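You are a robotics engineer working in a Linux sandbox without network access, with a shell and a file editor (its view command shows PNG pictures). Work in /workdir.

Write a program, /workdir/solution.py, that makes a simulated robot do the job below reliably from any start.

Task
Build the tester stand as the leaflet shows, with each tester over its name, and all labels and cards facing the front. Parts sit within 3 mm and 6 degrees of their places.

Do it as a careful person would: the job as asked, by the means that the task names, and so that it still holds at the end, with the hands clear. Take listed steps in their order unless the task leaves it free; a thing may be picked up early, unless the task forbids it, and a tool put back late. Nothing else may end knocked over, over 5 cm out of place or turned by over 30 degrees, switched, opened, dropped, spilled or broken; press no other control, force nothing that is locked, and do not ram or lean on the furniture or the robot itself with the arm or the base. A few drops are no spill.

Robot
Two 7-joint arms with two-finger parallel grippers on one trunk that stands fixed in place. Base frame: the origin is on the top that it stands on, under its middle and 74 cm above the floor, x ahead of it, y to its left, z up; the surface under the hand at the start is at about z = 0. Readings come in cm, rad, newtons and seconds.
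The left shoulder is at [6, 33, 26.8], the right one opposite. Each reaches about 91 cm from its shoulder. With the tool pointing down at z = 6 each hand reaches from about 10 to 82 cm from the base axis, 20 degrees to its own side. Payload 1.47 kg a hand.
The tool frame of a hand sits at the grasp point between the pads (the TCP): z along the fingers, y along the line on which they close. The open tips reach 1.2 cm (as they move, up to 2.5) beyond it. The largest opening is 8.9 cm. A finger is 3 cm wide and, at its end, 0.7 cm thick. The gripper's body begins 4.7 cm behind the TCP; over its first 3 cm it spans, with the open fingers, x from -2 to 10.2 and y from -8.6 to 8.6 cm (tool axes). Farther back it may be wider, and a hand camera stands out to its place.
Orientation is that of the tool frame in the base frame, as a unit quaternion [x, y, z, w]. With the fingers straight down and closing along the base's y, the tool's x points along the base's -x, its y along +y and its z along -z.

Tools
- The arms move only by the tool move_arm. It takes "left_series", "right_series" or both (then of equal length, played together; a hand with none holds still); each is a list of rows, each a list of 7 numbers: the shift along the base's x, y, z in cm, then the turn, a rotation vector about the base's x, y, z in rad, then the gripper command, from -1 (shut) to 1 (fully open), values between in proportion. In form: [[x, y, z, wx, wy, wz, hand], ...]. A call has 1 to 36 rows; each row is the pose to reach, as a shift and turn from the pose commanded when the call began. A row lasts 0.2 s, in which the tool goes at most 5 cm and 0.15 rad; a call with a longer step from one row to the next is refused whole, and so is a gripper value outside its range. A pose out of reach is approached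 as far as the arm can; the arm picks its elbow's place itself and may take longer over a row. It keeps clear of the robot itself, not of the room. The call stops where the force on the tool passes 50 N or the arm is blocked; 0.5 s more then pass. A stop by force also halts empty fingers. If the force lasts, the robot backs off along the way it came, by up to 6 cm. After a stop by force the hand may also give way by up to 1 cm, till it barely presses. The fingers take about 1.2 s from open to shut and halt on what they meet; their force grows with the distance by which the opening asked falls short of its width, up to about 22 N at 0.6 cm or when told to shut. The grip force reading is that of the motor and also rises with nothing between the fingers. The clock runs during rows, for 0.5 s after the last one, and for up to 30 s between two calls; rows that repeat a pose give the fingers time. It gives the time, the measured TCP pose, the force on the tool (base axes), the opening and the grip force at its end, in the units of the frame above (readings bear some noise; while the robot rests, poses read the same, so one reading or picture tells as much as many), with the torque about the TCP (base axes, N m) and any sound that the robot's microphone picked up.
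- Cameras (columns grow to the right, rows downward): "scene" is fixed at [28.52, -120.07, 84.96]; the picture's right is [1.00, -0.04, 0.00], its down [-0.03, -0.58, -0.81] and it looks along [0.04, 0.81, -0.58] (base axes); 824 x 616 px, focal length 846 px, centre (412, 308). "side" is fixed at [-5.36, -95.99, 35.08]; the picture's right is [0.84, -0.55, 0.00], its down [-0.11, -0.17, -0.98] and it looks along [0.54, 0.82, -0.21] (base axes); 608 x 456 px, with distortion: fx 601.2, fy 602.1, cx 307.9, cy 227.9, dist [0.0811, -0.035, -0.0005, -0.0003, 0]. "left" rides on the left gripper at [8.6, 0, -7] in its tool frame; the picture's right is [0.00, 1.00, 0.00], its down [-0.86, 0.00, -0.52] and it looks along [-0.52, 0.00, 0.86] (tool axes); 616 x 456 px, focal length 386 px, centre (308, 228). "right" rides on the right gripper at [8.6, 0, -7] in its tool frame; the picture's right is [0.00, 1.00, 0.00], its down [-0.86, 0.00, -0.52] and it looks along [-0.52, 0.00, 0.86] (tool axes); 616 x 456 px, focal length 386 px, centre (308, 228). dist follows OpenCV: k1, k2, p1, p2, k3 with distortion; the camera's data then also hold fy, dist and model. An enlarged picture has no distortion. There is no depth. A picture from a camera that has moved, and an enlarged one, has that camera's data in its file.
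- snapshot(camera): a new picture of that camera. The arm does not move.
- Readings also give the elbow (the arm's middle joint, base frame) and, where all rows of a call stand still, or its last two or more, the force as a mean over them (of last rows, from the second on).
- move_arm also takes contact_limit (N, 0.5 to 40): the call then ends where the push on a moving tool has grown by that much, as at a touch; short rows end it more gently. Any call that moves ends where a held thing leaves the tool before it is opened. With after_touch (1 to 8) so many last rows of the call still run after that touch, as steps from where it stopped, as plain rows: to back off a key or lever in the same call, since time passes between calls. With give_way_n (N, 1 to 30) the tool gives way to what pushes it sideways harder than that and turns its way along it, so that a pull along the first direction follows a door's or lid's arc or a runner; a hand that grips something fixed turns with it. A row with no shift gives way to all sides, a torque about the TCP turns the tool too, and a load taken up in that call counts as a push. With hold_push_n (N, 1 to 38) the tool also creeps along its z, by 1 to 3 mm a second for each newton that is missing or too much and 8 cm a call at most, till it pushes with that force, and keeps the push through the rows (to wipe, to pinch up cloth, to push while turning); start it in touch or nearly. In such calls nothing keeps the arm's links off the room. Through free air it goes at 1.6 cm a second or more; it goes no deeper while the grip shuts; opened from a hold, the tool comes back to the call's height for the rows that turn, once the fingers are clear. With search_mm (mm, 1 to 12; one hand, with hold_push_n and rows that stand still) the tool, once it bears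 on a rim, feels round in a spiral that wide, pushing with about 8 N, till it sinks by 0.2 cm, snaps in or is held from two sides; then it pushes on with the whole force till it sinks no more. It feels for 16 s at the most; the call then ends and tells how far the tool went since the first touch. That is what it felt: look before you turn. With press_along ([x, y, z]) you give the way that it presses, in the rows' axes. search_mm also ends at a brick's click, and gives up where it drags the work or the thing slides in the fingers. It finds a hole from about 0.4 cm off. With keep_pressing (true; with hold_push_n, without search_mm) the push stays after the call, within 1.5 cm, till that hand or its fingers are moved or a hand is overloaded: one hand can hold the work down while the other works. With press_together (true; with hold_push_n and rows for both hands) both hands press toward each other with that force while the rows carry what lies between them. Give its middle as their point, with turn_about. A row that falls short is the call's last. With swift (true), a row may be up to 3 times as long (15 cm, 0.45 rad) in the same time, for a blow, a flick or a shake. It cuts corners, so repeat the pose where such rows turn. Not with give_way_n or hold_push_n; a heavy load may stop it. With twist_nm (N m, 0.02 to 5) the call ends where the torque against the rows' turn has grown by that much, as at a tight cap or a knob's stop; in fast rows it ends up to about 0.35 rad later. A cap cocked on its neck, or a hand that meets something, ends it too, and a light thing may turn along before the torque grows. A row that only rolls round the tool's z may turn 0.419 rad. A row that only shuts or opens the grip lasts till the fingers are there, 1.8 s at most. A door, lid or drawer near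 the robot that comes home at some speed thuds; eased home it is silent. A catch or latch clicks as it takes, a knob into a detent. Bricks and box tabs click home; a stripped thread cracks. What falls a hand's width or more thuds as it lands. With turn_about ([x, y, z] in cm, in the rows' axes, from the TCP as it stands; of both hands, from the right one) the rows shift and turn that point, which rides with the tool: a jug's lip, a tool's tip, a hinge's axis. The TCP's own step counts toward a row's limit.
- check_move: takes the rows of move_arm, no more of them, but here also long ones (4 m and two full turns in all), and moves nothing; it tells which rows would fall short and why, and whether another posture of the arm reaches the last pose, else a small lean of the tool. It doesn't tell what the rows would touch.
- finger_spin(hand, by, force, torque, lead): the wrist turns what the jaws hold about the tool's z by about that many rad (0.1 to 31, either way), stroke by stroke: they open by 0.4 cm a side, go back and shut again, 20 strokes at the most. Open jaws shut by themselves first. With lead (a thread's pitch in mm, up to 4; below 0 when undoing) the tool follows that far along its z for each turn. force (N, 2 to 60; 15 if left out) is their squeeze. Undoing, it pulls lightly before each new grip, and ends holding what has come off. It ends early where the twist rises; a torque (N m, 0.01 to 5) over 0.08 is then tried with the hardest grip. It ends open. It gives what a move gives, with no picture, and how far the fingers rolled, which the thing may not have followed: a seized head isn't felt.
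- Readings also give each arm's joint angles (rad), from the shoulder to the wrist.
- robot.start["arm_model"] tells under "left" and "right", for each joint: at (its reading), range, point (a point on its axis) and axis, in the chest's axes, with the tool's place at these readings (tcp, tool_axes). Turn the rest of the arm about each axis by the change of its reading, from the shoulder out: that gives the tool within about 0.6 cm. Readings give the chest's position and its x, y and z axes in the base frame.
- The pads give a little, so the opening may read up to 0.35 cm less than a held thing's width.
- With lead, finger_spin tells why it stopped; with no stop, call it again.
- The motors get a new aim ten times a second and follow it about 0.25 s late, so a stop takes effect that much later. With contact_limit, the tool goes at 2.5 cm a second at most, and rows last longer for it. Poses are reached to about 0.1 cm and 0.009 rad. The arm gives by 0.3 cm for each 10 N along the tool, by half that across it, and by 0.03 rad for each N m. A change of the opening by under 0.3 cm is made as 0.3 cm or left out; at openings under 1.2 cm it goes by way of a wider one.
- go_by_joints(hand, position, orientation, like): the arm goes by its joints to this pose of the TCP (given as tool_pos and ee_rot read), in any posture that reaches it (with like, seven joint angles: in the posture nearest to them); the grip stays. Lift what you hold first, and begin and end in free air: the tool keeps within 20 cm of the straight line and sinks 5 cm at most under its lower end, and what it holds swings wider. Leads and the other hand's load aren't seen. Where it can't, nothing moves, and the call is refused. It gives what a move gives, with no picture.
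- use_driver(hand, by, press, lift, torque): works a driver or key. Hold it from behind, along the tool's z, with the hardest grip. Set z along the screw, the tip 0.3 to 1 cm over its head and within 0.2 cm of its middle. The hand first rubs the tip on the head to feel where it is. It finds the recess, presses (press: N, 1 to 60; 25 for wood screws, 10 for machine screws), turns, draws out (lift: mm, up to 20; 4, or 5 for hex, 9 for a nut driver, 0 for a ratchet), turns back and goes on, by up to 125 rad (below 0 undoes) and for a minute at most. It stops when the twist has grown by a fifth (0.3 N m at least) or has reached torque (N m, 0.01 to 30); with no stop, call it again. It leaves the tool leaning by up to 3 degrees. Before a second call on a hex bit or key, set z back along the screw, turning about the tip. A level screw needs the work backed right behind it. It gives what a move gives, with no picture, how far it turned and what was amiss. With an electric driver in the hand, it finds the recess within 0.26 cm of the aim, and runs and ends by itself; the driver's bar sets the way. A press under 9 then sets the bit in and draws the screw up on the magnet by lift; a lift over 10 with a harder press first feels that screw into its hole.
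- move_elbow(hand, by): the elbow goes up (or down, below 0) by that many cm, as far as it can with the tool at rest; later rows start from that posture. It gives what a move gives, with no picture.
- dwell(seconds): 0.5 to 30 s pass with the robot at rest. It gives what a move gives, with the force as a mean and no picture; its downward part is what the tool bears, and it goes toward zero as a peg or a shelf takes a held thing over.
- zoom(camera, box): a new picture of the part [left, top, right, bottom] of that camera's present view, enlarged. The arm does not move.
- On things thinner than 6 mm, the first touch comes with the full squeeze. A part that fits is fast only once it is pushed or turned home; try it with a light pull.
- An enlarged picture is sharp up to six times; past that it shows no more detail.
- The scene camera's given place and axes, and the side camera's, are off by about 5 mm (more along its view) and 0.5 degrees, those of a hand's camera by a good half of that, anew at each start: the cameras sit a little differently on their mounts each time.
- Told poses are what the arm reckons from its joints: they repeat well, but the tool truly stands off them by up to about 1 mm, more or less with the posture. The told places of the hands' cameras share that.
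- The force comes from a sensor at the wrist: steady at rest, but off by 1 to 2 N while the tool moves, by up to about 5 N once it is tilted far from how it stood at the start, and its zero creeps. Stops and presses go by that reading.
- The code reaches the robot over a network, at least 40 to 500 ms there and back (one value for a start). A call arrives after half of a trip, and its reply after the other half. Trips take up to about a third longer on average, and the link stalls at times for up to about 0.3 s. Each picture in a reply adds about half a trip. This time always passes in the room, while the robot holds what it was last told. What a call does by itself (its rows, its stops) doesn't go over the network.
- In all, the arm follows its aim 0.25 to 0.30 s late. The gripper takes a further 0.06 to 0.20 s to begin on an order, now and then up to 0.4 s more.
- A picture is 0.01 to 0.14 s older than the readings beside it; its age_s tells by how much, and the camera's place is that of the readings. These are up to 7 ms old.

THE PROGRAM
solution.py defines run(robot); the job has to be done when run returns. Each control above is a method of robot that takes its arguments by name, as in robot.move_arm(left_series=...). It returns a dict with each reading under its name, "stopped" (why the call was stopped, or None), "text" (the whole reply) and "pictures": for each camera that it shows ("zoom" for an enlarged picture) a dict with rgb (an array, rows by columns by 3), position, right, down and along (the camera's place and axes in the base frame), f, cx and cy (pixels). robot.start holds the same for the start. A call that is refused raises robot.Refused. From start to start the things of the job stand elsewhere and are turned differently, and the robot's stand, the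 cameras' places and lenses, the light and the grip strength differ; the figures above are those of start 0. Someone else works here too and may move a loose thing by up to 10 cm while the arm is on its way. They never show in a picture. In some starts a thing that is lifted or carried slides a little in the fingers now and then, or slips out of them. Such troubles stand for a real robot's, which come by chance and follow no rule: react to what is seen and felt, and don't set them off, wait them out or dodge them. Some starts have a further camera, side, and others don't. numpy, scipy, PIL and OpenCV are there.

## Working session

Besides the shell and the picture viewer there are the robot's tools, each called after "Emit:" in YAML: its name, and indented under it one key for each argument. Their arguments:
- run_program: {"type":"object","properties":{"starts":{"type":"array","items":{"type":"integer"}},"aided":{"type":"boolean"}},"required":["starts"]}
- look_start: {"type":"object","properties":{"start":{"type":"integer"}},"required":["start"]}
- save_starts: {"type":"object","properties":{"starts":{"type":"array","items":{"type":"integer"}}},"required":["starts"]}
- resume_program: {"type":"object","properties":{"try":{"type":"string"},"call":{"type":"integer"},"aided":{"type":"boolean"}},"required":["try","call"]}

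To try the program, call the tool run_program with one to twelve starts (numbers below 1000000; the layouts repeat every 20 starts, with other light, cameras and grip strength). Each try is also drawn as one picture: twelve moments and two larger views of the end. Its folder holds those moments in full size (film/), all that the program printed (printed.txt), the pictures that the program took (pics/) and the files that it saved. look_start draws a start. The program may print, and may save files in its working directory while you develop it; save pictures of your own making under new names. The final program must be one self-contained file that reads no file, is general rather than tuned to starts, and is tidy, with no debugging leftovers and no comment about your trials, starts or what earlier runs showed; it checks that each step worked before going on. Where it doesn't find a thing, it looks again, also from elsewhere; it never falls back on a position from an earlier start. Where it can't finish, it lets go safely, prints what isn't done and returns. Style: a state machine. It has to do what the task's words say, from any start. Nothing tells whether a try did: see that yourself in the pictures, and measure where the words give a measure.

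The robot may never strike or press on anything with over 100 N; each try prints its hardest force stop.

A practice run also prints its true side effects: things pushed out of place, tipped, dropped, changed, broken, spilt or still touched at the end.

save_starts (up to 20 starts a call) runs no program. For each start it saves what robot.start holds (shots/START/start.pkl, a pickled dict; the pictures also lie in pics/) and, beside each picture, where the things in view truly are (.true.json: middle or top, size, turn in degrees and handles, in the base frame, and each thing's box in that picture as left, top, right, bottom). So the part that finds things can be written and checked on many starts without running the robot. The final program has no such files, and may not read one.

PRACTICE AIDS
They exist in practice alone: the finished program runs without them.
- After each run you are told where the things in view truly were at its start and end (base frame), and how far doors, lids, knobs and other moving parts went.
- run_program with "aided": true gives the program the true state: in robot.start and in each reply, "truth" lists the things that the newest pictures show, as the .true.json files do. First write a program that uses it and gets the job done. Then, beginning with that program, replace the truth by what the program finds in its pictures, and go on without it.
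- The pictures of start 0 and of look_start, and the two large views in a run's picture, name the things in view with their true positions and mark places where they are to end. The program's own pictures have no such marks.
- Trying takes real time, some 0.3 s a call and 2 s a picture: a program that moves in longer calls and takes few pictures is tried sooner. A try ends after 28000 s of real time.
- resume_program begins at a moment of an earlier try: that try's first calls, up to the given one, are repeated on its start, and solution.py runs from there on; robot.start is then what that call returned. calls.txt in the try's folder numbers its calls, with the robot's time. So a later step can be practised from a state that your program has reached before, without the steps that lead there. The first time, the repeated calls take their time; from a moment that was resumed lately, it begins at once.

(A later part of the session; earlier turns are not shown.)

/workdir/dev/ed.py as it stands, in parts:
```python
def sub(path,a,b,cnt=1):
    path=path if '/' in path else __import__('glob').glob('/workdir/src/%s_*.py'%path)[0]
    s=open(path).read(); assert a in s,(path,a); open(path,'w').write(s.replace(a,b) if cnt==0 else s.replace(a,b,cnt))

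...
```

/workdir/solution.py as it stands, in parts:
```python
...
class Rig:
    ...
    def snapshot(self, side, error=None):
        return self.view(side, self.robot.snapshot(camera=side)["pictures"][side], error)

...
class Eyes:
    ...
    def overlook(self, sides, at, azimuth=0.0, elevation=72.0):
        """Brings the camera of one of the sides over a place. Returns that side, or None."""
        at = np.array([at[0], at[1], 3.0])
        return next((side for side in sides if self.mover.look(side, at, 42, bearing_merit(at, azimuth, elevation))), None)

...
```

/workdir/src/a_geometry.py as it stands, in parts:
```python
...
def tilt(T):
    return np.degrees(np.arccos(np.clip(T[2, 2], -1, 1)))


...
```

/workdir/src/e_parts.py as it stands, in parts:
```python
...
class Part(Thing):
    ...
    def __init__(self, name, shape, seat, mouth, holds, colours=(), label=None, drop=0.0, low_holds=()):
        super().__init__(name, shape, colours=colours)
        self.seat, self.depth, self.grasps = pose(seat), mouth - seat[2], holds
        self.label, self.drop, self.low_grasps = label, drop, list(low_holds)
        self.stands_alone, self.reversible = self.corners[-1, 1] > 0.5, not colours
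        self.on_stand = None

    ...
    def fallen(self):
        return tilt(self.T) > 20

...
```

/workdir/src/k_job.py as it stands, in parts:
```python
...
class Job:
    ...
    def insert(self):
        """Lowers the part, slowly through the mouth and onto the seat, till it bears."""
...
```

```bash
cd /workdir; cat src/k_job.py; cat dev/dbg.py dev/build.py dev/t1.py dev/lib.py
```

```text
# ---------------------------------------------------------------- the job

ROUNDS_PER_PART = 10
PLACE_TOLERANCE, TURN_TOLERANCE = 0.3, 6.0
SLACK = 0.05
TOUCH = 4.0
HEAVIEST_PART = 2.5


class Job:
    """The state machine: each state is a method that returns the next one."""

    def __init__(self, robot):
        self.rig, self.kit = Rig(robot), Kit()
        self.planner = Planner(self.rig, self.kit)
        self.mover = Mover(self.rig, self.planner)
        self.eyes = Eyes(self.rig, self.kit, self.mover)
        self.part = self.plan = self.load = None
        self.surveyed, self.tare = False, 0.0
        self.rounds = collections.Counter()

    def run(self):
        state = self.survey
        while state:
            try:
                state = state()
            except (Trouble, self.rig.robot.Refused) as trouble:
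                print(f"Trouble: {trouble}.")
                state = self.recover

    @property
    def side(self):
        return self.plan.side

    def spend_round(self, what, limit):
        self.rounds[what] += 1
        return self.rounds[what] <= limit

    def survey(self):
        """Calibrates both cameras on the stand and finds the boards and parts."""
        kit, eyes = self.kit, self.eyes
        for side, board in zip(SIDES, (kit.card_board, kit.tester_board)):
            self.mover.park(other(side))
            for _ in range(3):
                eyes.find(kit.stand, [side])
                if eyes.calibrate(side):
                    break
            else:
                raise Trouble("the stand can't be measured")
            views = eyes.hunt(board, kit.likely_place(board), [side])
            for part in kit.parts:
                if kit.home(part) is board:
                    eyes.search(part, views, board.middle())
        for part in kit.parts:
            if not part.known:
                eyes.find(part)
        self.surveyed = True
        return self.choose

    def choose(self):
        """Takes up the first step of the leaflet that is not done."""
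        self.part = next((part for part in self.kit.parts if not part.seated), None)
        if self.part is None:
            return self.review
        return self.locate if self.spend_round(self.part, ROUNDS_PER_PART) else self.finish

    def locate(self):
        part = self.part
        self.eyes.find(part)
        if part.label and not self.eyes.read_label(part):
            raise Trouble(f"the front of the {part.name} can't be told")
        if self.in_place(part) and self.seat([part], self.eyes.front_pictures([part])):
            return self.choose
        return self.make_plan

    def in_place(self, part):
        distance, angle = min(apart(part.T, self.kit.seat_line(part, seat)) for seat in self.planner.seats(part))
        return distance < PLACE_TOLERANCE and angle < TURN_TOLERANCE

    def seat(self, parts, views):
        """Notes which of the parts the pictures show in place. Returns whether all are."""
        seen = self.eyes.measure_seated(parts, views)
        for part in parts:
            part.on_stand = inverse(self.kit.stand.T) @ part.T if part in seen and self.in_place(part) else None
            if not part.seated:
                print(f"The {part.name} is not seen in its place.")
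        return all(part.seated for part in parts)

    def make_plan(self):
        for side in SIDES:
            self.mover.park(side)
        for plan in self.planner.plans(self.part, self.rounds["relays", self.part]):
            if self.planner.workable(self.part, plan):
                self.plan, self.part.T = plan, plan.start
                return self.approach
        raise Trouble(f"no hand can take the {self.part.name}")

    def hover(self):
        return self.planner.hover(self.part, self.part.T, self.plan.grasp)

    def approach(self):
        """Brings the open hand over the part and makes sure that nothing there was moved meanwhile."""
        part, side, eyes = self.part, self.side, self.eyes
        self.rig.grip(side, self.plan.grasp.approach_opening)
        if not self.mover.go(side, self.hover()):
            raise Trouble(f"the way to the {part.name} is barred")
        if not eyes.track(side, part):
            print(f"The {part.name} is not where it was.")
            eyes.hunt(part, part.middle())
            return self.choose
        views = [self.rig.snapshot(side)]
        strays = [thing for thing in self.kit.things(part) if eyes.has_strayed(thing, views)
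                  and thing not in (self.kit.card_board, self.kit.tester_board)]
        if strays and self.spend_round(("strays", part), 1):
            eyes.take_stock(nearer_first(strays[0].middle()), strays[0].middle())
            return self.choose
        return self.take

    def take(self):
        rig, part, grasp, side = self.rig, self.part, self.plan.grasp, self.side
        self.mover.nudge(side, self.hover())
        target = part.T @ grasp.tool
        touched = rig.feel(side, target, 0.5, TOUCH + 1)
        if touched and rig.tool(side)[2, 3] > target[2, 3] + 0.4:
            raise Trouble(f"the fingers met something at the {part.name}")
        if not self.eyes.track(side, part) or apart(target, part.T @ grasp.tool)[0] > 0.6:
            raise Trouble(f"the {part.name} is not between the fingers")
        target = part.T @ grasp.tool
        target[2, 3] = rig.tool(side)[2, 3] + (0.25 if touched else max(-0.1, target[2, 3] - rig.tool(side)[2, 3]))
        if apart(rig.tool(side), target)[0] > 0.08:
            self.mover.nudge(side, target)
        self.tare = rig.weight(side)
        rig.grip(side, 0.0)
        if abs(rig.width(side) - grasp.width + 0.15) > 0.45:
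            raise Trouble(f"the grip on the {part.name} missed")
        held = inverse(rig.tool(side)) @ part.T
        self.load = Load(part, grasp, held, held, part.T)
        self.mover.working, part.views = side, []
        return self.lift

    def lift(self):
        rig, side = self.rig, self.side
        stopped = rig.feel(side, raised(rig.tool(side), self.planner.lift_height(self.part, self.part.T)), 0.5, 12)
        if stopped:
            raise Trouble(f"lifting the {self.part.name} ended early: {stopped}")
        if rig.weight(side) - self.tare > HEAVIEST_PART:
            rig.feel(side, self.load.origin @ inverse(self.load.held), 0.2, TOUCH)
            self.let_go()
            raise Trouble(f"the {self.part.name} was caught on something")
        if not self.holds():
            raise Trouble(f"the {self.part.name} did not come up")
        return self.carry

    def holds(self):
        return (abs(self.rig.width(self.side) - self.load.grasp.width + 0.15) < 0.45
                and self.eyes.check_load(self.side, self.load))

    def goal(self, height):
        """The tool pose that has the part that high over where it is to go."""
        goal = self.kit.seat_line(self.part, self.plan.goal) if self.plan.final else self.plan.goal
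        return raised(goal, height) @ inverse(self.load.held)

    def carry(self):
        if not self.mover.go(self.side, self.goal(CARRY_GAP + self.plan.final * self.part.depth), self.load):
            raise Trouble(f"the way with the {self.part.name} is barred")
        self.part.T = self.rig.tool(self.side) @ self.load.held
        return self.align if self.plan.final else self.set_down

    def miss(self):
        """How far the part's foot is from lying straight over its mouth."""
        wanted = self.kit.seat_line(self.part, self.plan.goal)
        foot = self.part.corners[::2]
        now = self.rig.tool(self.side) @ self.load.held
        return np.linalg.norm((carry(now, foot) - carry(wanted, foot))[:, :2], axis=1).max()

    def align(self):
        """Measures the part against its seat and corrects till it hangs straight over it."""
        part, side, azimuths = self.part, self.side, [45, 8]
        for round_ in range(5):
            if not self.eyes.measure_load(side, self.load, azimuths):
                raise Trouble(f"the {part.name} is not in the hand")
            azimuths.reverse()
            if not self.mover.make_room(side, [Leg(self.rig.tool(side), self.goal(part.drop))]):
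                raise Trouble(f"the {side} arm can't bring the {part.name} down to its seat")
            first_miss = self.miss()
            for _ in range(3):
                if round_ and self.miss() < SLACK:
                    break
                self.mover.nudge(side, self.goal(part.depth + HOVER_GAP))
            if round_ and first_miss < 3 * SLACK:
                return self.insert
        raise Trouble(f"the {part.name} does not come to rest over its seat")

    def insert(self):
        """Lowers the part, slowly through the mouth and onto the seat, till it bears."""
        rig, part, side = self.rig, self.part, self.side
        start = rig.tool(side)
        height = start[2, 3] - self.goal(0)[2, 3]
        end = part.drop or -0.3
        heights = [height]
        while heights[-1] > end:
            slow = heights[-1] > part.depth - 0.4 or heights[-1] < 0.8
            heights.append(max(end, heights[-1] - (0.1 if slow else 0.35)))
        rig.play(side, [raised(start, h - height) for h in heights[1:]], contact_limit=TOUCH)
        left = rig.tool(side)[2, 3] - self.goal(0)[2, 3]
        if left < part.drop + 0.25:
            return self.release
        if not self.spend_round(part, ROUNDS_PER_PART):
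            raise Trouble(f"the {part.name} does not go in")
        rig.feel(side, start, 0.4, 12)
        return self.align

    def set_down(self):
        rig, side = self.rig, self.side
        if not self.holds():
            raise Trouble(f"the {self.part.name} is not in the hand")
        self.rounds["relays", self.part] += 1
        self.mover.nudge(side, self.goal(CARRY_GAP))
        rig.feel(side, self.goal(0.6), 0.5, TOUCH)
        rig.feel(side, self.goal(-0.5), 0.1, TOUCH)
        self.let_go()
        self.mover.working = None
        return self.choose

    def let_go(self):
        rig, part, side, grasp = self.rig, self.part, self.side, self.load.grasp
        part.T = rig.tool(side) @ self.load.held
        rig.grip(side, grasp.release_opening)
        self.load = None
        here = rig.tool(side)
        rig.feel(side, raised(here, self.hover()[2, 3] - here[2, 3]), 0.5, TOUCH + 2)

    def release(self):
        self.let_go()
        return self.verify

    def verify(self):
        part = self.part
        part.T = self.kit.seat_line(part, self.plan.goal)
        sides = [self.side] + [other(self.side)] * self.eyes.watch_seat(other(self.side), part, 45)
        self.seat([part], [view for side in sides for view in self.eyes.seat_pictures(side, part)])
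        self.mover.working = None
        return self.choose

    def review(self):
        """Looks the finished stand over from the front; what is amiss is taken up again."""
        kit = self.kit
        self.eyes.find(kit.stand)
        views = self.eyes.front_pictures(kit.parts)
        self.seat(kit.parts, views)
        for part, view in zip(itertools.cycle([kit.stand, *kit.parts]), views):
            if part in kit.parts and part.label and shows_print(view, part, kit.things(part)) is False:
                print(f"The {part.name} does not face the front.")
                part.on_stand = None
        done = all(part.seated for part in kit.parts)
        return self.finish if done or not self.spend_round("review", 2) else self.choose

    def recover(self):
        """Goes on with a part that is still held, or else gets the hands clear and looks anew."""
        if not self.spend_round("recover", 12):
            return self.finish
        if self.load and self.holds():
            self.withdraw(self.side)
            self.eyes.find(self.kit.stand, [other(self.side)])
            return self.carry
        lost, self.load, self.mover.working = self.load, None, None
        for side in SIDES:
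            if self.rig.opening[side] == 0:
                self.rig.grip(side, self.plan.grasp.release_opening)
            self.withdraw(side)
        if lost:
            self.eyes.hunt(self.part, self.rig.tool(self.side)[:3, 3])
        return self.choose if self.surveyed else self.survey

    def withdraw(self, side):
        here = self.rig.tool(side)
        if here[2, 3] < 22:
            self.rig.feel(side, raised(here, 22 - here[2, 3]), 0.5, 12)

    def put_back(self):
        """Returns a held part to where it was taken from or, failing that, lowers it where it is."""
        with contextlib.suppress(Trouble):
            self.mover.go(self.side, raised(self.load.origin, 4.5) @ inverse(self.load.held), self.load)
        here = self.rig.tool(self.side)
        self.rig.feel(self.side, raised(here, -(here @ self.load.held)[2, 3]), 0.3, TOUCH)
        self.let_go()

    def finish(self):
        self.mover.working = None
        with contextlib.suppress(Trouble, self.rig.robot.Refused):
            if self.load:
                self.put_back()
            for side in SIDES:
                self.mover.park(side)
        undone = [part.name for part in self.kit.parts if not part.seated]
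        print("Not done: " + ", ".join(undone) + "." if undone else "The tester stand is built.")


def run(robot):
    Job(robot).run()
import pickle, time, json
np.set_printoptions(precision=2,suppress=True,linewidth=170)
_LOG=open('log.txt','w')
_ARM=open('arm.txt','w')
def log(*a): print(*a,file=_LOG,flush=True)
def show(T): return '%s y%.1f t%.1f'%(np.round(T[:3,3],2),heading(T),tilt(T))
NAMES={'stand':'tester stand','night lotion':'night lotion tester','foot talc':'foot talc tester','hand lotion':'hand lotion tester','left post':'grooved post','right post':'grooved post'}
class Proxy:
    def __init__(s,r): s.r=r; s.start=r.start; s.Refused=r.Refused; s.n=0; s.truth={}; s.take(r.start); s.t=0
    def take(s,rep):
        new={}
        for t in rep.get('truth') or []: new.setdefault(t['name'],[]).append(t)
        s.truth.update(new)
    def __getattr__(s,name):
        def call(**k):
            s.n+=1; rep=getattr(s.r,name)(**k); s.take(rep); s.t=rep.get('time_s',s.t)
            for p in (rep.get('pictures') or {}).values(): p['id']='%03d_%s'%(s.n,'zoom' if name=='zoom' else k.get('camera'))
            if name=='check_move' and 'fall short' in rep['text']: log('      #%d short'%s.n,rep['text'][:150])
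            if name in('move_arm','go_by_joints','move_elbow'):
                h='left' if 'left_series' in k or k.get('hand')=='left' else 'right'
                print(s.n,name,h,rep[h+'_tool_pos'],'yaw %.0f'%hand_yaw(pose(turn=Rotation.from_quat(rep[h+'_ee_rot']).as_matrix())),'q',np.degrees(rep[h+'_joint angles']).round().astype(int),'elbow',rep[h+'_elbow'],'easy %.0f'%JOB.planner.easy_roll(h,pose(rep[h+'_tool_pos'],Rotation.from_quat(rep[h+'_ee_rot']).as_matrix())),file=_ARM,flush=True)
                if rep['stopped'] or 'contact_limit' in k or 'sound' in rep['text']:
                    log('      #%d %s %s'%(s.n,name,h),rep[h+'_tool_pos'],'F',rep[h+'_contact_force'],'w',rep[h+'_grip_width'],(rep['stopped'] or '')[:75],{a:b for a,b in rep.items() if 'sound' in a} or '')
            return rep
        return call
def true_of(thing):
    c=PX.truth.get(NAMES.get(thing.name,thing.name))
    return min(c,key=lambda t:np.linalg.norm(np.array(t['centre'])-thing.middle())) if c else None
def versus(thing):
    t=true_of(thing)
    if not t: return ''
    o='err %s'%np.round(thing.middle()-t['centre'],2)
    if t.get('yaw') is not None: o+=' dyaw %.1f'%wrapped(heading(thing.T)-t['yaw'])
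    return o+(' ttilt %s'%t['tilt'] if t.get('tilt') else '')
def draw(view,things,others=()):
    im=np.ascontiguousarray((255*(view.rgb[:,:,::-1]/255.)**.8).astype('u1'))
    for t in things:
        m=EdgeMatch(view,t,.15,list(things)+list(others))
        if not len(m.local): continue
        close=(m.belief*(np.abs(m.found)<np.maximum(.05*m.scale,1)[:,None])).max(1)
        for p,c in zip(m.pixels,close): cv2.circle(im,(int(p[0]*8),int(p[1]*8)),8,(0,255,0) if c>.4 else (0,0,255),-1,cv2.LINE_AA,3)
    return im[::-1,::-1].copy()
VIEWS=[]; REC=[]
_vinit=View.__init__
def _vi(s,picture,*a,**k):
    _vinit(s,picture,*a,**k); s.id=picture.get('id'); s.truth=dict(PX.truth)
    if s.id: VIEWS.append(s)
View.__init__=_vi
def record(tag,things,views):
    kit=JOB.kit
    REC.append(dict(tag=tag,n=PX.n,things=[t.name for t in things],poses={t.name:t.T.copy() for t in kit.things()+list(things)},
        views=[dict(id=v.id,white=v.mount.white,mount=v.mount.T.copy(),error=v.error.T.copy(),hands=[(h.T,h.shape.boxes[0][0][1]*2,len(h.shape.boxes)) for h in v.hands],truth=v.truth) for v in views]))
    del VIEWS[:-26]
    for v in VIEWS: v.blurs.clear()
def wrap(name,things_of):
    f=getattr(Eyes,name)
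    def g(s,*a,**k):
        first=PX.n; r=None
        try:
            r=f(s,*a,**k); return r
        finally:
            things=things_of(s,*a); views=a[1] if name=='measure_seated' else [v for v in VIEWS if int(v.id.split('_')[0])>first]
            record(name,things,views)
            for t in things: log('    #%d %s %s %s -> %s'%(PX.n,name,t.name,a[0] if isinstance(a[0],str) else '',r if name!='measure_seated' else t in (r or [])),show(t.T),versus(t),'sup',[round(float(support([v],t,s.kit.things(t))),2) for v in views] if len(views)<10 else round(support(views,t,s.kit.things(t)),2))
    setattr(Eyes,name,g)
wrap('track',lambda s,side,t:[t]); wrap('calibrate',lambda s,side:[s.kit.stand])
wrap('measure_load',lambda s,side,load,*a:[load.part,s.kit.stand,*s.kit.mates(load.part)]); wrap('measure_seated',lambda s,parts,*a:[*parts,s.kit.stand])
wrap('check_load',lambda s,side,load:[load.part])
_strayed=Eyes.has_strayed
def _st(s,thing,views):
    r=_strayed(s,thing,views)
    if r: record('strayed',[thing],views); log('    #%d STRAYED'%PX.n,thing.name,versus(thing),[round(float(support([v],thing,s.kit.things(thing),.2)),2) for v in views])
    return r
Eyes.has_strayed=_st
_search=Eyes.search
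def _se(s,thing,views,near):
    t0=time.process_time(); r=_search(s,thing,views,near); record('search',[thing],views); REC[-1]['near']=near; REC[-1]['ok']=r
    log('    #%d search %s -> %s'%(PX.n,thing.name,r),show(thing.T),versus(thing),'sup %.2f'%support(views,thing,s.kit.things(thing),least=.45),'cpu %.0f'%(time.process_time()-t0)); return r
Eyes.search=_se
_ink=ink
def ink(view,part,others):
    r=_ink(view,part,others); record('label',[part],[view]); log('    #%d ink'%PX.n,part.name,r and round(float(r),3)); return r
def wrap_state(name):
    f=getattr(Job,name)
    def g(s,*a):
        log('#%d t=%.0f rt=%.0f %s %s'%(PX.n,PX.t,time.time()-T0,name.upper(),s.part.name if s.part else ''))
        try: r=f(s,*a)
        except Exception as e: log('  TROUBLE',e); raise
        if name=='make_plan':
            p=s.plan; g=p.grasp.tool
            log('  plan',p.side,'cost %.1f w %.1f yaw %.0f>%.0f lean %.0f'%(p.cost,p.grasp.width,hand_yaw(s.part.T@g),hand_yaw(p.goal@g),np.degrees(np.arcsin(-g[2,0]))),'final' if p.final else 'relay '+show(p.goal))
        if name=='take' and s.load: log('  width %.2f'%s.rig.width(s.side),'held-nominal',step_between(inverse(s.load.grasp.tool),s.load.held)*[1,1,1,57,57,57])
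        if name=='lift': log('  weight %.1f'%(s.rig.weight(s.side)-s.tare))
        if name=='align' and s.load: log('  miss %.3f'%s.miss(),'held-nominal',step_between(inverse(s.load.grasp.tool),s.load.held)*[1,1,1,57,57,57])
        if name=='insert' and s.load: log('  left %.2f'%(s.rig.tool(s.side)[2,3]-s.goal(0)[2,3]))
        if name=='verify': log('  on stand',step_between(s.part.seat,inverse(s.kit.stand.T)@s.part.T)*[1,1,1,57,57,57])
        if name=='survey': log('  mounts',[step_between(np.eye(4),s.rig.mount[h].T)*[1,1,1,57,57,57] for h in SIDES])
        return r
    setattr(Job,name,g)
for _n,_f in list(vars(Job).items()):
    if callable(_f) and _f.__code__.co_argcount==1 and _n not in('run','miss','let_go','holds','put_back','hover'): wrap_state(_n)
def run(robot):
    global PX,JOB,T0
    T0=time.time(); PX=Proxy(robot); JOB=Job(PX)
    try: JOB.run()
    finally: pickle.dump(REC,open('rec.pkl','wb')); log('END cpu %.0f rss %.0f MB'%(time.process_time(),__import__('resource').getrusage(0).ru_maxrss/1e3))
"""build.py [tail.py ...]: concatenates src/ (and dev tails) into solution.py"""
import glob,sys,os
os.chdir('/workdir')
s=''.join(open(f).read() for f in sorted(glob.glob('src/*.py')))
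for t in sys.argv[1:]:
    s+='\n\n'+(open('dev/'+t).read() if t.endswith('.py') else t)+'\n'
open('solution.py','w').write(s)
compile(s,'solution.py','exec')
print(len(s.splitlines()),'lines')
from lib import *
rig=Rig(Fake(0))
for n in map(int,sys.argv[1:]):
    kit=truth_kit(n); pl=Planner(rig,kit); o=[]; t=time.time()
    for part in kit.parts:
        while part.known:
            p=next(pl.plans(part,0),None)
            if p is None: o.append(part.name+' NONE'); break
            g=p.grasp.tool; tk=part.T@g; pt=p.goal@g
            o.append('%s %s%.1f %.0f>%.0f/%.0f'%(part.name[:7],p.side[0].upper(),p.cost,hand_yaw(tk),hand_yaw(pt),np.degrees(np.arcsin(-g[2,0])))+('' if p.final else ' relay(%.0f,%.0f)'%tuple(p.goal[:2,3])))
            if p.final: break
            part.T=p.goal
        part.known=True; part.on_stand=part.seat; kit.follow_stand()
    print(n,'%.0fs'%(time.time()-t),' | '.join(o),flush=True)
import glob,sys,os,pickle,time,json
exec(compile(''.join(open(f).read() for f in sorted(glob.glob('/workdir/src/*.py'))),'all','exec'))
sys.path.insert(0,'/workdir/dev')
from mont import mont
np.set_printoptions(precision=2,suppress=True,linewidth=170)
def show(T): return '%s yaw %.1f tilt %.1f'%(np.round(T[:3,3],2),heading(T),tilt(T))
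class Fake:
    class Refused(Exception): pass
    def __init__(s,n): s.start=pickle.load(open(f'/workdir/shots/{n}/start.pkl','rb'))
    def check_move(s,**k): return {'text':''}
NAMES={'stand':'tester stand','night lotion':'night lotion tester','foot talc':'foot talc tester','hand lotion':'hand lotion tester'}
def truth_kit(n):
    T={}
    for f in glob.glob(f'/workdir/shots/{n}/pics/*.true.json'):
        for t in json.load(open(f))['things']: T[t['name'],tuple(t['centre'])]=t
    kit=Kit()
    posts=sorted((t for t in T.values() if t['name']=='grooved post'),key=lambda t:t['centre'][1])
    for th in (kit.stand,kit.card_board,kit.tester_board,*kit.parts):
        c=[t for t in T.values() if t['name']==NAMES.get(th.name,th.name)]
        if th in kit.posts: c=posts[kit.posts.index(th):][:1]
        if not c or c[0].get('yaw') is None: continue
        t=c[0]; th.T=pose((*t['centre'][:2],t['foot_top_z'][0]))@spin(EZ,t['yaw']); th.known=True
    return kit
@functools.lru_cache(None)
def pic_map(run):
    calls=[int(l.split()[0]) for l in open(run+'/calls.txt') if l.split()[-1] in('zoom','snapshot')]
    files=sorted((os.path.basename(f)[:-4] for f in glob.glob(run+'/pics/*.png') if not os.path.basename(f).startswith('000')),key=lambda f:int(f.split('_')[0]))
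    assert len(calls)==len(files),(len(calls),len(files))
    return dict(zip(calls,files))
def load_pic(run,id):
    id=pic_map(run)[int(id.split('_')[0])]
    j=json.load(open(f'{run}/pics/{id}.json')); j['rgb']=cv2.imread(f'{run}/pics/{id}.png')[:,:,::-1]; return j
def load_view(run,v,with_error=True):
    hands=[Placed(T,gripper_shape(w,n==len(gripper_boxes(3.0)))) for T,w,n in v['hands']]
    m=Mount(); m.T=v['mount'].copy(); m.white=v.get('white'); o=View(load_pic(run,v['id']),m,Placed(v['error'].copy()) if with_error else None,hands); o.id=v['id']; o.truth=v['truth']; return o
def rec_kit(r):
    kit=Kit()
    for t in (kit.stand,kit.card_board,kit.tester_board,*kit.parts):
        if t.name in r['poses']: t.T=r['poses'][t.name].copy(); t.known=True
    return kit
def draw(view,things,others=(),flip=True):
    im=np.ascontiguousarray((255*(view.rgb[:,:,::-1]/255.)**.8).astype('u1'))
    for t in things:
        m=EdgeMatch(view,t,.15,list(things)+list(others))
        if not len(m.local): continue
        close=(m.belief*(np.abs(m.found)<np.maximum(.05*m.scale,1)[:,None])).max(1)
        for p,c in zip(m.pixels,close): cv2.circle(im,(int(p[0]*8),int(p[1]*8)),8,(0,255,0) if c>.4 else (0,0,255),-1,cv2.LINE_AA,3)
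    return im[::-1,::-1].copy() if flip else im
def snapshots(run):
    """full snapshots of a run with the last poses known in it"""
    R=pickle.load(open(run+'/rec.pkl','rb')); seen=set(); out=[]
    for r in R:
        for v in r['views']:
            if v['id'] not in seen and 'zoom' not in v['id']: seen.add(v['id']); out.append((r,v))
    return R,out
def whites(run,R):
    kit=rec_kit(R[-1]); W={}
    for side,r in zip(SIDES,[r for r in R if r['tag']=='calibrate']):
        P=carry(kit.stand.T,[(x,y,2.4) for x in(-7,-4,4,7) for y in(-3,3)])
        W[side]=np.median(np.vstack([sample(w.rgb,w.project(P)[0]) for w in (load_view(run,v) for v in r['views'])]),0)
    return W
```

```bash
cd /workdir; cat dev/ed.py; python3 - <<'E'
import sys; sys.path.insert(0,'dev')
from ed import *
sub('e','return tilt(self.T) > 20','return bool(tilt(self.T) > 20)')
sub('e','self.stands_alone, self.reversible = self.corners[-1, 1] > 0.5, not colours','self.stands_alone, self.reversible = bool(self.corners[-1, 1] > 0.5), not colours')
E
cd dev; time python3 t1.py 0 5 6
```

```text
def sub(path,a,b,cnt=1):
    path=path if '/' in path else __import__('glob').glob('/workdir/src/%s_*.py'%path)[0]
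    s=open(path).read(); assert a in s,(path,a); open(path,'w').write(s.replace(a,b) if cnt==0 else s.replace(a,b,cnt))

def between(letter,a,b,new):
    p=__import__('glob').glob('/workdir/src/%s_*.py'%letter)[0]; s=open(p).read(); i=s.index(a); j=s.index(b,i) if b else len(s)
    open(p,'w').write(s[:i]+new+s[j:])
0 5s right p R0.0 -3>2/-0 | left po L0.6 -3>2/-0 | header  L0.2 -93>-88/-0 | plinth R1.5 -89>2/11 | night l R1.1 0>2/15 | foot ta L1.1 0>2/45 | hand lo L3.1 0>2/25 | price t R2.8 87>92/12
5 10s right p R0.9 0>1/-0 | left po L1.7 0>1/-0 | header  L0.2 -90>-89/-0 | plinth R1.3 -58>1/7 | night l R2.2 -3>-179/-15 | foot ta L1.3 5>1/45 | hand lo L3.1 5>0/-0 relay(30,-6) | hand lo R1.1 0>1/35 | price t R3.1 -90>-89/-18
6 15s right p R0.0 0>-7/-0 | left po R2.1 -180>-7/-0 | header  L0.4 90>83/-0 | plinth L4.3 148>45/-15 relay(17,-18) | plinth L1.9 -45>-7/7 | night l L0.9 0>-7/15 | foot ta L1.7 0>-7/30 | hand lo L3.9 -180>135/20 relay(17,-18) | hand lo R1.2 -45>-7/45 | price t R2.9 90>83/12
real	0m30.798s
user	0m30.742s
sys	0m0.070s
```

```bash
cd /workdir; python3 dev/build.py dbg.py; cat dev/lg.py
```

```text
2170 lines
"""lg.py run from to [pattern]: compact log between call numbers"""
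import sys,re
run,a,b=sys.argv[1],int(sys.argv[2]),int(sys.argv[3]); skip=sys.argv[4] if len(sys.argv)>4 else None
n=0; last=None; cnt=0
for l in open('/workdir/runs/'+run+'/log.txt'):
    m=re.match(r'\s*#(\d+)',l)
    if m: n=int(m.group(1))
    if not a<=n<=b or (skip and re.search(skip,l)): continue
    l=l.strip().replace('the force on the tool changed by as much as','touch').replace('stopped in ','')
    l=re.sub(r' +',' ',l)
    if ' short ' in l[:14]:
        cnt+=1
        if cnt>2: continue
        l=re.sub(r'(row \d+)(, \d+)+',r'\1..',l).replace('hand would fall short: ','')
    else:
        if cnt>2: print('   (%d shorts)'%cnt)
        cnt=0
    print(l[:165])
```

Emit:
run_program:
  starts: [5,6]
  aided: true

```text
start 5: the program crashed; ended at 6 s after 3 calls; force stops 0; side effects: none; picture: runs/015_start5/film.png
truly, at the start (base frame, cm): tester stand middle [23.4, 13.5, 1.2], turned -89.0 degrees; plinth middle [22.1, -5.2, 2.2], turned -148.0 degrees; night lotion tester middle [31.6, -15.1, 5.9], turned 87.0 degrees; hand lotion tester middle [21.7, -17.5, 5.4], turned -85.0 degrees; foot talc tester middle [30.5, -7.4, 4.8], turned -85.0 degrees; grooved post middle [26.0, 43.0, 5.8], turned -90.0 degrees; grooved post middle [26.0, 30.0, 5.8], turned -90.0 degrees; header card middle [32.7, 36.5, 9.3], turned -90.0 degrees; price ticket middle [20.7, 36.5, 2.7], turned -90.0 degrees; baby t-shirt middle [49.1, 12.9, 3.8], its own corners (two of the hem, then the upper outer ends) [[44.3, 9.4, 0.6], [47.6, 10.8, 0.6], [57.3, 7.9, 1.1], [45.5, 22.2, 0.5]], the middle of its top edge [57.2, 17.4, 1.1], 24% lying open; linen basket middle [48.5, 14.0, 3.5], turned -90.0 degrees; card board middle [26.5, 36.5, 1.9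], turned -90.0 degrees; tester stand leaflet middle [54.7, -24.9, 13.3], turned -95.0 degrees; tester board middle [26.1, -12.3, 0.3], turned -85.0 degrees
truly, at the end (base frame, cm): tester stand middle [23.4, 13.5, 1.2], turned -89.0 degrees; plinth middle [22.1, -5.2, 2.2], turned -148.0 degrees; night lotion tester middle [31.6, -15.1, 5.9], turned 87.0 degrees; hand lotion tester middle [21.7, -17.5, 5.4], turned -85.0 degrees; foot talc tester middle [30.5, -7.4, 4.8], turned -85.0 degrees; grooved post middle [26.0, 43.0, 5.8], turned -90.0 degrees; grooved post middle [26.0, 30.0, 5.8], turned -90.0 degrees; header card middle [32.7, 36.5, 9.3], turned -90.0 degrees; price ticket middle [20.7, 36.5, 2.7], turned -90.0 degrees; pump head middle [26.0, -62.0, 18.9], turned -90.0 degrees; screw collar middle [26.0, -60.0, 13.5], turned -90.0 degrees; lotion pump middle [26.0, -60.0, 12.0], turned -90.0 degrees; card board middle [26.5, 36.5, 1.9], turned -90.0 degrees; bulk lotion bottle middle [26.0, -60.0, 6.9], turned -90.0 degrees; tester stand leaflet middle [54.7, -24.9, 13.3], turned -95.0 degrees; baby t-shirt middle [49.1, 12.9, 3.8], its own corners (two of the hem, then the upper outer ends) [[44.3, 9.4, 0.6], [47.6, 10.8, 0.6], [57.3, 7.9, 1.1], [45.5, 22.2, 0.5]], the middle of its top edge [57.2, 17.4, 1.1], 24% lying open
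Traceback (most recent call last):
  File "solution.py", line 2168, in run
    try: JOB.run()
         ~~~~~~~^^
  File "solution.py", line 1787, in run
    state = state()
  File "solution.py", line 2150, in g
    try: r=f(s,*a)
           ~^^^^^^
  File "solution.py", line 1806, in survey
    eyes.find(kit.stand, [side])
    ~~~~~~~~~^^^^^^^^^^^^^^^^^^^
  File "solution.py", line 1622, in find
    self.hunt(thing, near, sides)
    ~~~~~~~~~^^^^^^^^^^^^^^^^^^^^
  File "solution.py", line 1612, in hunt
    views = self.take_stock(sides or nearer_first(place), place)
  File "solution.py", line 1601, in take_stock
    views = self.scan(sides, at)
  File "solution.py", line 1569, in scan
    return [self.rig.snapshot(side) for side in sides if side]
                                                ^^^^^
  File "solution.py", line 1568, in <genexpr>
    sides = (self.overlook(sides, at, *bearing) for bearing in ((-55, 58), (55, 58), (0, 72)))
             ~~~~~~~~~~~~~^^^^^^^^^^^^^^^^^^^^^
  File "solution.py", line 1564, in overlook
    return next((side for side in sides if self.mover.look(side, at, 42, bearing_merit(at, azimuth, elevation))), None)
  File "solution.py", line 1564, in <genexpr>
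    return next((side for side in sides if self.mover.look(side, at, 42, bearing_merit(at, azimuth, elevation))), None)
                                  ^^^^^
ValueError: generator already executing

start 6: the program crashed; ended at 5 s after 3 calls; force stops 0; side effects: none; picture: runs/015_start6/film.png
truly, at the start (base frame, cm): tester stand middle [18.9, 0.8, 1.2], turned -97.0 degrees; plinth middle [19.9, -19.4, 2.2], turned -32.0 degrees; night lotion tester middle [26.3, -28.3, 5.9], turned -90.0 degrees; hand lotion tester middle [16.7, -28.3, 5.4], turned -90.0 degrees; foot talc tester middle [26.3, -19.0, 4.8], turned -90.0 degrees; grooved post middle [21.0, 33.0, 5.8], turned -90.0 degrees; grooved post middle [21.0, 20.0, 5.8], turned -90.0 degrees; header card middle [27.7, 26.5, 9.3], turned -90.0 degrees; price ticket middle [15.7, 26.5, 2.7], turned -90.0 degrees; baby t-shirt middle [44.1, 3.0, 3.8], its own corners (two of the hem, then the upper outer ends) [[39.3, -0.6, 0.6], [42.6, 0.8, 0.6], [52.3, -2.1, 1.1], [40.5, 12.2, 0.5]], the middle of its top edge [52.2, 7.5, 1.1], 24% lying open; linen basket middle [43.5, 4.0, 3.5], turned -90.0 degrees; card board middle [21.5, 26.5, 1.9], turned -90.0 degrees; tester stand leaflet middle [48.5, -38.2, 13.3], turned -83.0 degrees; tester board middle [21.5, -23.5, 0.3], turned -90.0 degrees
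truly, at the end (base frame, cm): tester stand middle [18.9, 0.8, 1.2], turned -97.0 degrees; plinth middle [19.9, -19.4, 2.2], turned -32.0 degrees; night lotion tester middle [26.3, -28.3, 5.9], turned -90.0 degrees; hand lotion tester middle [16.7, -28.3, 5.4], turned -90.0 degrees; foot talc tester middle [26.3, -19.0, 4.8], turned -90.0 degrees; grooved post middle [21.0, 33.0, 5.8], turned -90.0 degrees; grooved post middle [21.0, 20.0, 5.8], turned -90.0 degrees; header card middle [27.7, 26.5, 9.3], turned -90.0 degrees; price ticket middle [15.7, 26.5, 2.7], turned -90.0 degrees; baby t-shirt middle [44.1, 3.0, 3.8], its own corners (two of the hem, then the upper outer ends) [[39.3, -0.6, 0.6], [42.6, 0.8, 0.6], [52.3, -2.1, 1.1], [40.5, 12.2, 0.5]], the middle of its top edge [52.2, 7.5, 1.1], 24% lying open; linen basket middle [43.5, 4.0, 3.5], turned -90.0 degrees; pump head middle [21.0, -72.0, 18.9], turned -90.0 degrees; card board middle [21.5, 26.5, 1.9], turned -90.0 degrees; tester stand leaflet middle [48.5, -38.2, 13.3], turned -83.0 degrees; screw collar middle [21.0, -70.0, 13.5], turned -90.0 degrees; lotion pump middle [21.0, -70.0, 12.0], turned -90.0 degrees
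Traceback (most recent call last):
  File "solution.py", line 2168, in run
    try: JOB.run()
         ~~~~~~~^^
  File "solution.py", line 1787, in run
    state = state()
  File "solution.py", line 2150, in g
    try: r=f(s,*a)
           ~^^^^^^
  File "solution.py", line 1806, in survey
    eyes.find(kit.stand, [side])
    ~~~~~~~~~^^^^^^^^^^^^^^^^^^^
  File "solution.py", line 1622, in find
    self.hunt(thing, near, sides)
    ~~~~~~~~~^^^^^^^^^^^^^^^^^^^^
  File "solution.py", line 1612, in hunt
    views = self.take_stock(sides or nearer_first(place), place)
  File "solution.py", line 1601, in take_stock
    views = self.scan(sides, at)
  File "solution.py", line 1569, in scan
    return [self.rig.snapshot(side) for side in sides if side]
                                                ^^^^^
  File "solution.py", line 1568, in <genexpr>
    sides = (self.overlook(sides, at, *bearing) for bearing in ((-55, 58), (55, 58), (0, 72)))
             ~~~~~~~~~~~~~^^^^^^^^^^^^^^^^^^^^^
  File "solution.py", line 1564, in overlook
    return next((side for side in sides if self.mover.look(side, at, 42, bearing_merit(at, azimuth, elevation))), None)
  File "solution.py", line 1564, in <genexpr>
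    return next((side for side in sides if self.mover.look(side, at, 42, bearing_merit(at, azimuth, elevation))), None)
                                  ^^^^^
ValueError: generator already executing
```

```bash
cd /workdir; python3 - <<'E'
import sys; sys.path.insert(0,'dev')
from ed import *
sub('j','''        sides = (self.overlook(sides, at, *bearing) for bearing in ((-55, 58), (55, 58), (0, 72)))
        return [self.rig.snapshot(side) for side in sides if side]''','''        posted = (self.overlook(sides, at, *bearing) for bearing in ((-55, 58), (55, 58), (0, 72)))
        return [self.rig.snapshot(side) for side in posted if side]''')
E
python3 -m pyflakes solution.py 2>&1 | head -3; python3 dev/build.py dbg.py
```

```text
python3.13: No module named pyflakes
2170 lines
```

Emit:
run_program:
  starts: [6]
  aided: true

```text
start 6: the program ran to its end; ended at 1592 s after 925 calls; force stops 0; side effects: none; picture: runs/016_start6/film.png
truly, at the start (base frame, cm): tester stand middle [18.9, 0.8, 1.2], turned -97.0 degrees; plinth middle [19.9, -19.4, 2.2], turned -32.0 degrees; night lotion tester middle [26.3, -28.3, 5.9], turned -90.0 degrees; hand lotion tester middle [16.7, -28.3, 5.4], turned -90.0 degrees; foot talc tester middle [26.3, -19.0, 4.8], turned -90.0 degrees; grooved post middle [21.0, 33.0, 5.8], turned -90.0 degrees; grooved post middle [21.0, 20.0, 5.8], turned -90.0 degrees; header card middle [27.7, 26.5, 9.3], turned -90.0 degrees; price ticket middle [15.7, 26.5, 2.7], turned -90.0 degrees; baby t-shirt middle [44.1, 3.0, 3.8], its own corners (two of the hem, then the upper outer ends) [[39.3, -0.6, 0.6], [42.6, 0.8, 0.6], [52.3, -2.1, 1.1], [40.5, 12.2, 0.5]], the middle of its top edge [52.2, 7.5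, 1.1], 24% lying open; linen basket middle [43.5, 4.0, 3.5], turned -90.0 degrees; card board middle [21.5, 26.5, 1.9], turned -90.0 degrees; tester stand leaflet middle [48.5, -38.2, 13.3], turned -83.0 degrees; tester board middle [21.5, -23.5, 0.3], turned -90.0 degrees
truly, at the end (base frame, cm): tester stand middle [18.9, 0.7, 1.2], turned -97.0 degrees; plinth middle [19.9, -19.4, 2.2], turned -32.0 degrees; night lotion tester middle [26.3, -28.3, 5.9], turned -90.0 degrees; hand lotion tester middle [16.7, -28.3, 5.4], turned -90.0 degrees; foot talc tester middle [26.3, -19.0, 4.8], turned -90.0 degrees; grooved post middle [21.8, -8.9, 5.4], turned -97.0 degrees; grooved post middle [22.4, 19.6, 5.8], turned -86.0 degrees; header card middle [28.7, 26.5, 9.3], turned -86.0 degrees; price ticket middle [16.7, 25.6, 2.7], turned -86.0 degrees; pump head middle [21.0, -72.0, 18.9], turned -90.0 degrees; tester stand leaflet middle [48.5, -38.2, 13.3], turned -83.0 degrees; screw collar middle [21.0, -70.0, 13.5], turned -90.0 degrees; lotion pump middle [21.0, -70.0, 12.0], turned -90.0 degrees; bulk lotion bottle middle [21.0, -70.0, 6.9], turned -90.0 degrees
Trouble: the right post does not go in.
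Trouble: the right post does not go in.
Trouble: the right post does not go in.
Trouble: the right post does not go in.
Trouble: the right post does not go in.
Trouble: the right post does not go in.
Trouble: the right post does not go in.
Trouble: the right post does not go in.
Trouble: the right post does not go in.
Trouble: the right post does not go in.
Trouble: the right post does not go in.
Trouble: the left post is not between the fingers.
Trouble: the left post is not between the fingers.
Not done: left post, header card, plinth, night lotion, foot talc, hand lotion, price ticket.
```

```bash
cd /workdir; python3 dev/lg.py 016_start6 0 215
```

```text
#0 t=0 rt=0 SURVEY
#12 search stand -> True [19.06 0.84 -0. ] y-96.6 t0.1 err [ 0.16 0.04 -0. ] dyaw 0.4 sup 0.98 cpu 2
#24 calibrate stand left -> True [18.94 0.84 0. ] y-96.8 t0.0 err [0.04 0.04 0. ] dyaw 0.2 sup [0.94, 0.93, 0.96, 0.93]
#35 search card board -> True [21.47 26.51 -0.07] y-90.0 t0.1 err [-0.03 0.02 -0.07] dyaw -0.0 sup 0.86 cpu 3
#35 search right post -> True [21.17 32.63 0.71] y-97.0 t2.3 err [ 0.11 -0.17 -0.09] dyaw -7.0 sup 0.67 cpu 15
#35 search left post -> False [0. 0. 0.] y0.0 t0.0 err [-21. -20. -0.8] dyaw 90.0 sup 0.00 cpu 15
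#35 search header card -> True [27.86 26.51 0.69] y-90.1 t0.4 err [ 0.1 0.02 -0.11] dyaw -0.1 sup 0.93 cpu 1
#35 search price ticket -> True [15.68 26.51 0.74] y-90.0 t0.1 err [-0.02 0.01 -0.06] dyaw -0.0 sup 0.98 cpu 1
#41 track stand right -> True [18.9 0.84 -0. ] y-96.4 t0.0 err [ 0. 0.04 -0. ] dyaw 0.6 sup [0.98]
#53 calibrate stand right -> True [18.94 0.75 0. ] y-96.8 t0.0 err [ 0.04 -0.05 0. ] dyaw 0.2 sup [0.97, 0.88, 0.96, 0.87]
#66 search tester board -> True [ 21.43 -23.51 0.06] y-90.0 t0.1 err [-0.07 -0.01 0.06] dyaw -0.0 sup 0.91 cpu 1
#66 search plinth -> True [ 19.86 -19.37 0.63] y148.4 t0.1 err [-0.04 0.03 0.03] dyaw -179.6 sup 0.92 cpu 1
#66 search night lotion -> True [ 26.23 -28.33 0.59] y90.8 t0.1 err [-0.07 -0.04 -0.01] dyaw -179.2 sup 0.92 cpu 1
#66 search foot talc -> True [ 26.27 -18.97 0.63] y90.0 t0.2 err [-0.03 0.02 0.06] dyaw 180.0 sup 0.84 cpu 5
#66 search hand lotion -> True [ 16.64 -28.29 0.62] y91.1 t0.1 err [-0.07 0. 0.08] dyaw -178.9 sup 0.91 cpu 1
#77 STRAYED tester board err [-0.07 -0.01 0.06] dyaw -0.0 [0.46, 0.0, 0.0]
#77 search tester board -> False [ 21.43 -23.51 0.06] y-90.0 t0.1 err [-0.07 -0.01 0.06] dyaw -0.0 sup 0.34 cpu 1
#77 STRAYED plinth err [-0.04 0.03 0.03] dyaw -179.6 [0.1, 0.0, 0.0]
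#77 search plinth -> False [ 19.86 -19.37 0.63] y148.4 t0.1 err [-0.04 0.03 0.03] dyaw -179.6 sup 0.06 cpu 8
#77 STRAYED night lotion err [-0.07 -0.04 -0.01] dyaw -179.2 [0.43, 0.0, 0.0]
#77 search night lotion -> False [ 26.23 -28.33 0.59] y90.8 t0.1 err [-0.07 -0.04 -0.01] dyaw -179.2 sup 0.12 cpu 14
#77 STRAYED hand lotion err [-0.07 0. 0.08] dyaw -178.9 [0.02, 0.0, 0.0]
#77 search hand lotion -> False [ 16.64 -28.29 0.62] y91.1 t0.1 err [-0.07 0. 0.08] dyaw -178.9 sup 0.01 cpu 11
#77 search left post -> True [21.01 19.91 0.74] y-90.4 t0.2 err [ 0.01 -0.08 -0.06] dyaw -0.4 sup 0.65 cpu 17
mounts [array([-0.1 , -0.03, -0.29, 0.29, 0.07, 0.18]), array([ 0.01, 0.16, -0.08, 0.23, -0.15, 0.4 ])]
#77 t=176 rt=153 CHOOSE
#77 t=176 rt=153 LOCATE right post
#82 track right post left -> True [21. 32.97 0.72] y-90.2 t0.2 err [-0.01 -0.02 -0.08] dyaw -0.2 sup [0.95]
#82 t=218 rt=163 MAKE_PLAN right post
#90 short left row 6.. (row 6: the arm would meet the robot's body; short by 15.3 cm and 0.035 rad; another posture of the arm rea
#91 short left row 10.. (row 10: the arm would meet the robot's body; short by 14.5 cm and 0.052 rad; another posture of the ar
plan left cost 2.3 w 1.4 yaw -90>-97 lean 60 final
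#92 t=236 rt=171 APPROACH right post
#97 track right post left -> True [21.01 32.97 0.77] y-89.8 t0.2 err [-0.01 -0.02 -0.03] dyaw 0.2 sup [0.97]
#98 t=250 rt=177 TAKE right post
#100 move_arm left [21.01, 33.65, 9.33] F [0.1, 0.3, 0.4] w 3.2
#101 track right post left -> True [20.96 33.04 0.78] y-89.5 t0.1 err [-0.05 0.05 -0.02] dyaw 0.5 sup [0.88]
width 1.41 held-nominal [0.03 0.07 0.02 0.35 0.14 0.41]
#103 t=262 rt=181 LIFT right post
#104 move_arm left [20.9, 33.76, 14.57] F [0.1, 0.3, -0.2] w 1.41
#105 check_load right post left -> True [20.92 33.02 5.99] y-89.6 t0.2 err [ 0.02 0.04 -0.01] dyaw 0.4 sup [0.9]
weight 0.5
#105 t=265 rt=183 CARRY right post
#107 t=274 rt=187 ALIGN right post
#120 measure_load right post left -> True [22.07 -8.81 5.62] y-96.3 t0.5 err [-0.04 0.05 0.02] dyaw 0.7 sup [0.9, 0.85, 0.9, 0.96, 0.92, 0.99]
#120 measure_load stand left -> True [18.9 0.89 0.01] y-96.7 t0.1 err [0. 0.09 0.01] dyaw 0.3 sup [0.94, 0.97, 0.93, 0.95, 0.0, 0.0]
#136 measure_load right post left -> True [22.03 -8.67 2.9 ] y-96.7 t0.1 err [0.02 0.04 0. ] dyaw 0.3 sup [0.93, 0.98, 0.93, 0.9, 0.87, 0.99]
#136 measure_load stand left -> True [18.92 0.93 0.06] y-96.7 t0.3 err [0.01 0.12 0.06] dyaw 0.3 sup [0.92, 0.91, 0.96, 0.96, 0.94, 0.94]
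miss 0.008 held-nominal [-0.01 0.02 -0.03 -0.42 0.32 -0.16]
#137 t=318 rt=217 INSERT right post
#138 move_arm left [21.92, -8.08, 9.99] F [1.6, 1.6, -1.5] w 1.41 row 13 (left hand): touch
#139 move_arm left [22.4, -7.89, 11.45] F [0.1, 0.8, -0.3] w 1.41
left 2.42
#139 t=327 rt=220 ALIGN right post
#151 measure_load right post left -> True [22.22 -8.52 2.86] y-96.3 t0.2 err [0.04 0.07 0.06] dyaw 0.7 sup [0.9, 0.94, 0.92, 0.95, 0.86, 1.0]
#151 measure_load stand left -> True [18.89 0.95 0.08] y-96.7 t0.3 err [-0.01 0.15 0.08] dyaw 0.3 sup [0.96, 0.96, 0.92, 0.91, 0.95, 0.95]
#167 measure_load right post left -> True [22.1 -8.66 3.02] y-96.6 t0.3 err [-0.03 0.03 0.02] dyaw 0.4 sup [0.92, 0.98, 0.91, 0.94, 0.92, 1.0]
#167 measure_load stand left -> True [18.91 0.92 0.06] y-96.8 t0.2 err [0.01 0.12 0.06] dyaw 0.2 sup [0.92, 0.92, 0.96, 0.96, 0.95, 0.96]
miss 0.050 held-nominal [ 0.03 0.02 -0.06 -0.52 0.53 -0.22]
#171 t=375 rt=251 INSERT right post
#172 move_arm left [21.87, -8.08, 9.92] F [1.4, 2.5, -1.3] w 1.41 row 15 (left hand): touch
#173 move_arm left [22.31, -7.84, 11.44] F [0.2, 0.0, -0.2] w 1.41
left 2.39
#173 t=380 rt=254 ALIGN right post
#186 measure_load right post left -> True [22.21 -8.57 2.88] y-96.4 t0.2 err [0.02 0.04 0.08] dyaw 0.6 sup [0.94, 0.95, 0.95, 0.93, 0.91, 1.0]
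#186 measure_load stand left -> True [18.88 0.93 0.06] y-96.8 t0.2 err [-0.03 0.13 0.06] dyaw 0.2 sup [0.96, 0.97, 0.9, 0.92, 0.96, 0.93]
#203 measure_load right post left -> True [21.99 -8.65 2.92] y-96.7 t0.5 err [-0.04 0.02 0.02] dyaw 0.3 sup [0.94, 0.97, 0.92, 0.92, 0.85, 0.98]
#203 measure_load stand left -> True [18.86 0.9 0.06] y-96.9 t0.3 err [-0.04 0.1 0.06] dyaw 0.1 sup [0.91, 0.9, 0.97, 0.96, 0.95, 0.94]
miss 0.076 held-nominal [ 0.01 0. -0.06 -0.56 0.48 -0.16]
#207 t=431 rt=280 INSERT right post
#208 move_arm left [22.07, -8.04, 10.73] F [-0.1, 1.2, -0.8] w 1.41 row 11 (left hand): touch
#209 move_arm left [22.0, -8.1, 11.65] F [0.1, 0.5, -0.2] w 1.41
left 2.62
#209 t=435 rt=282 ALIGN right post
```

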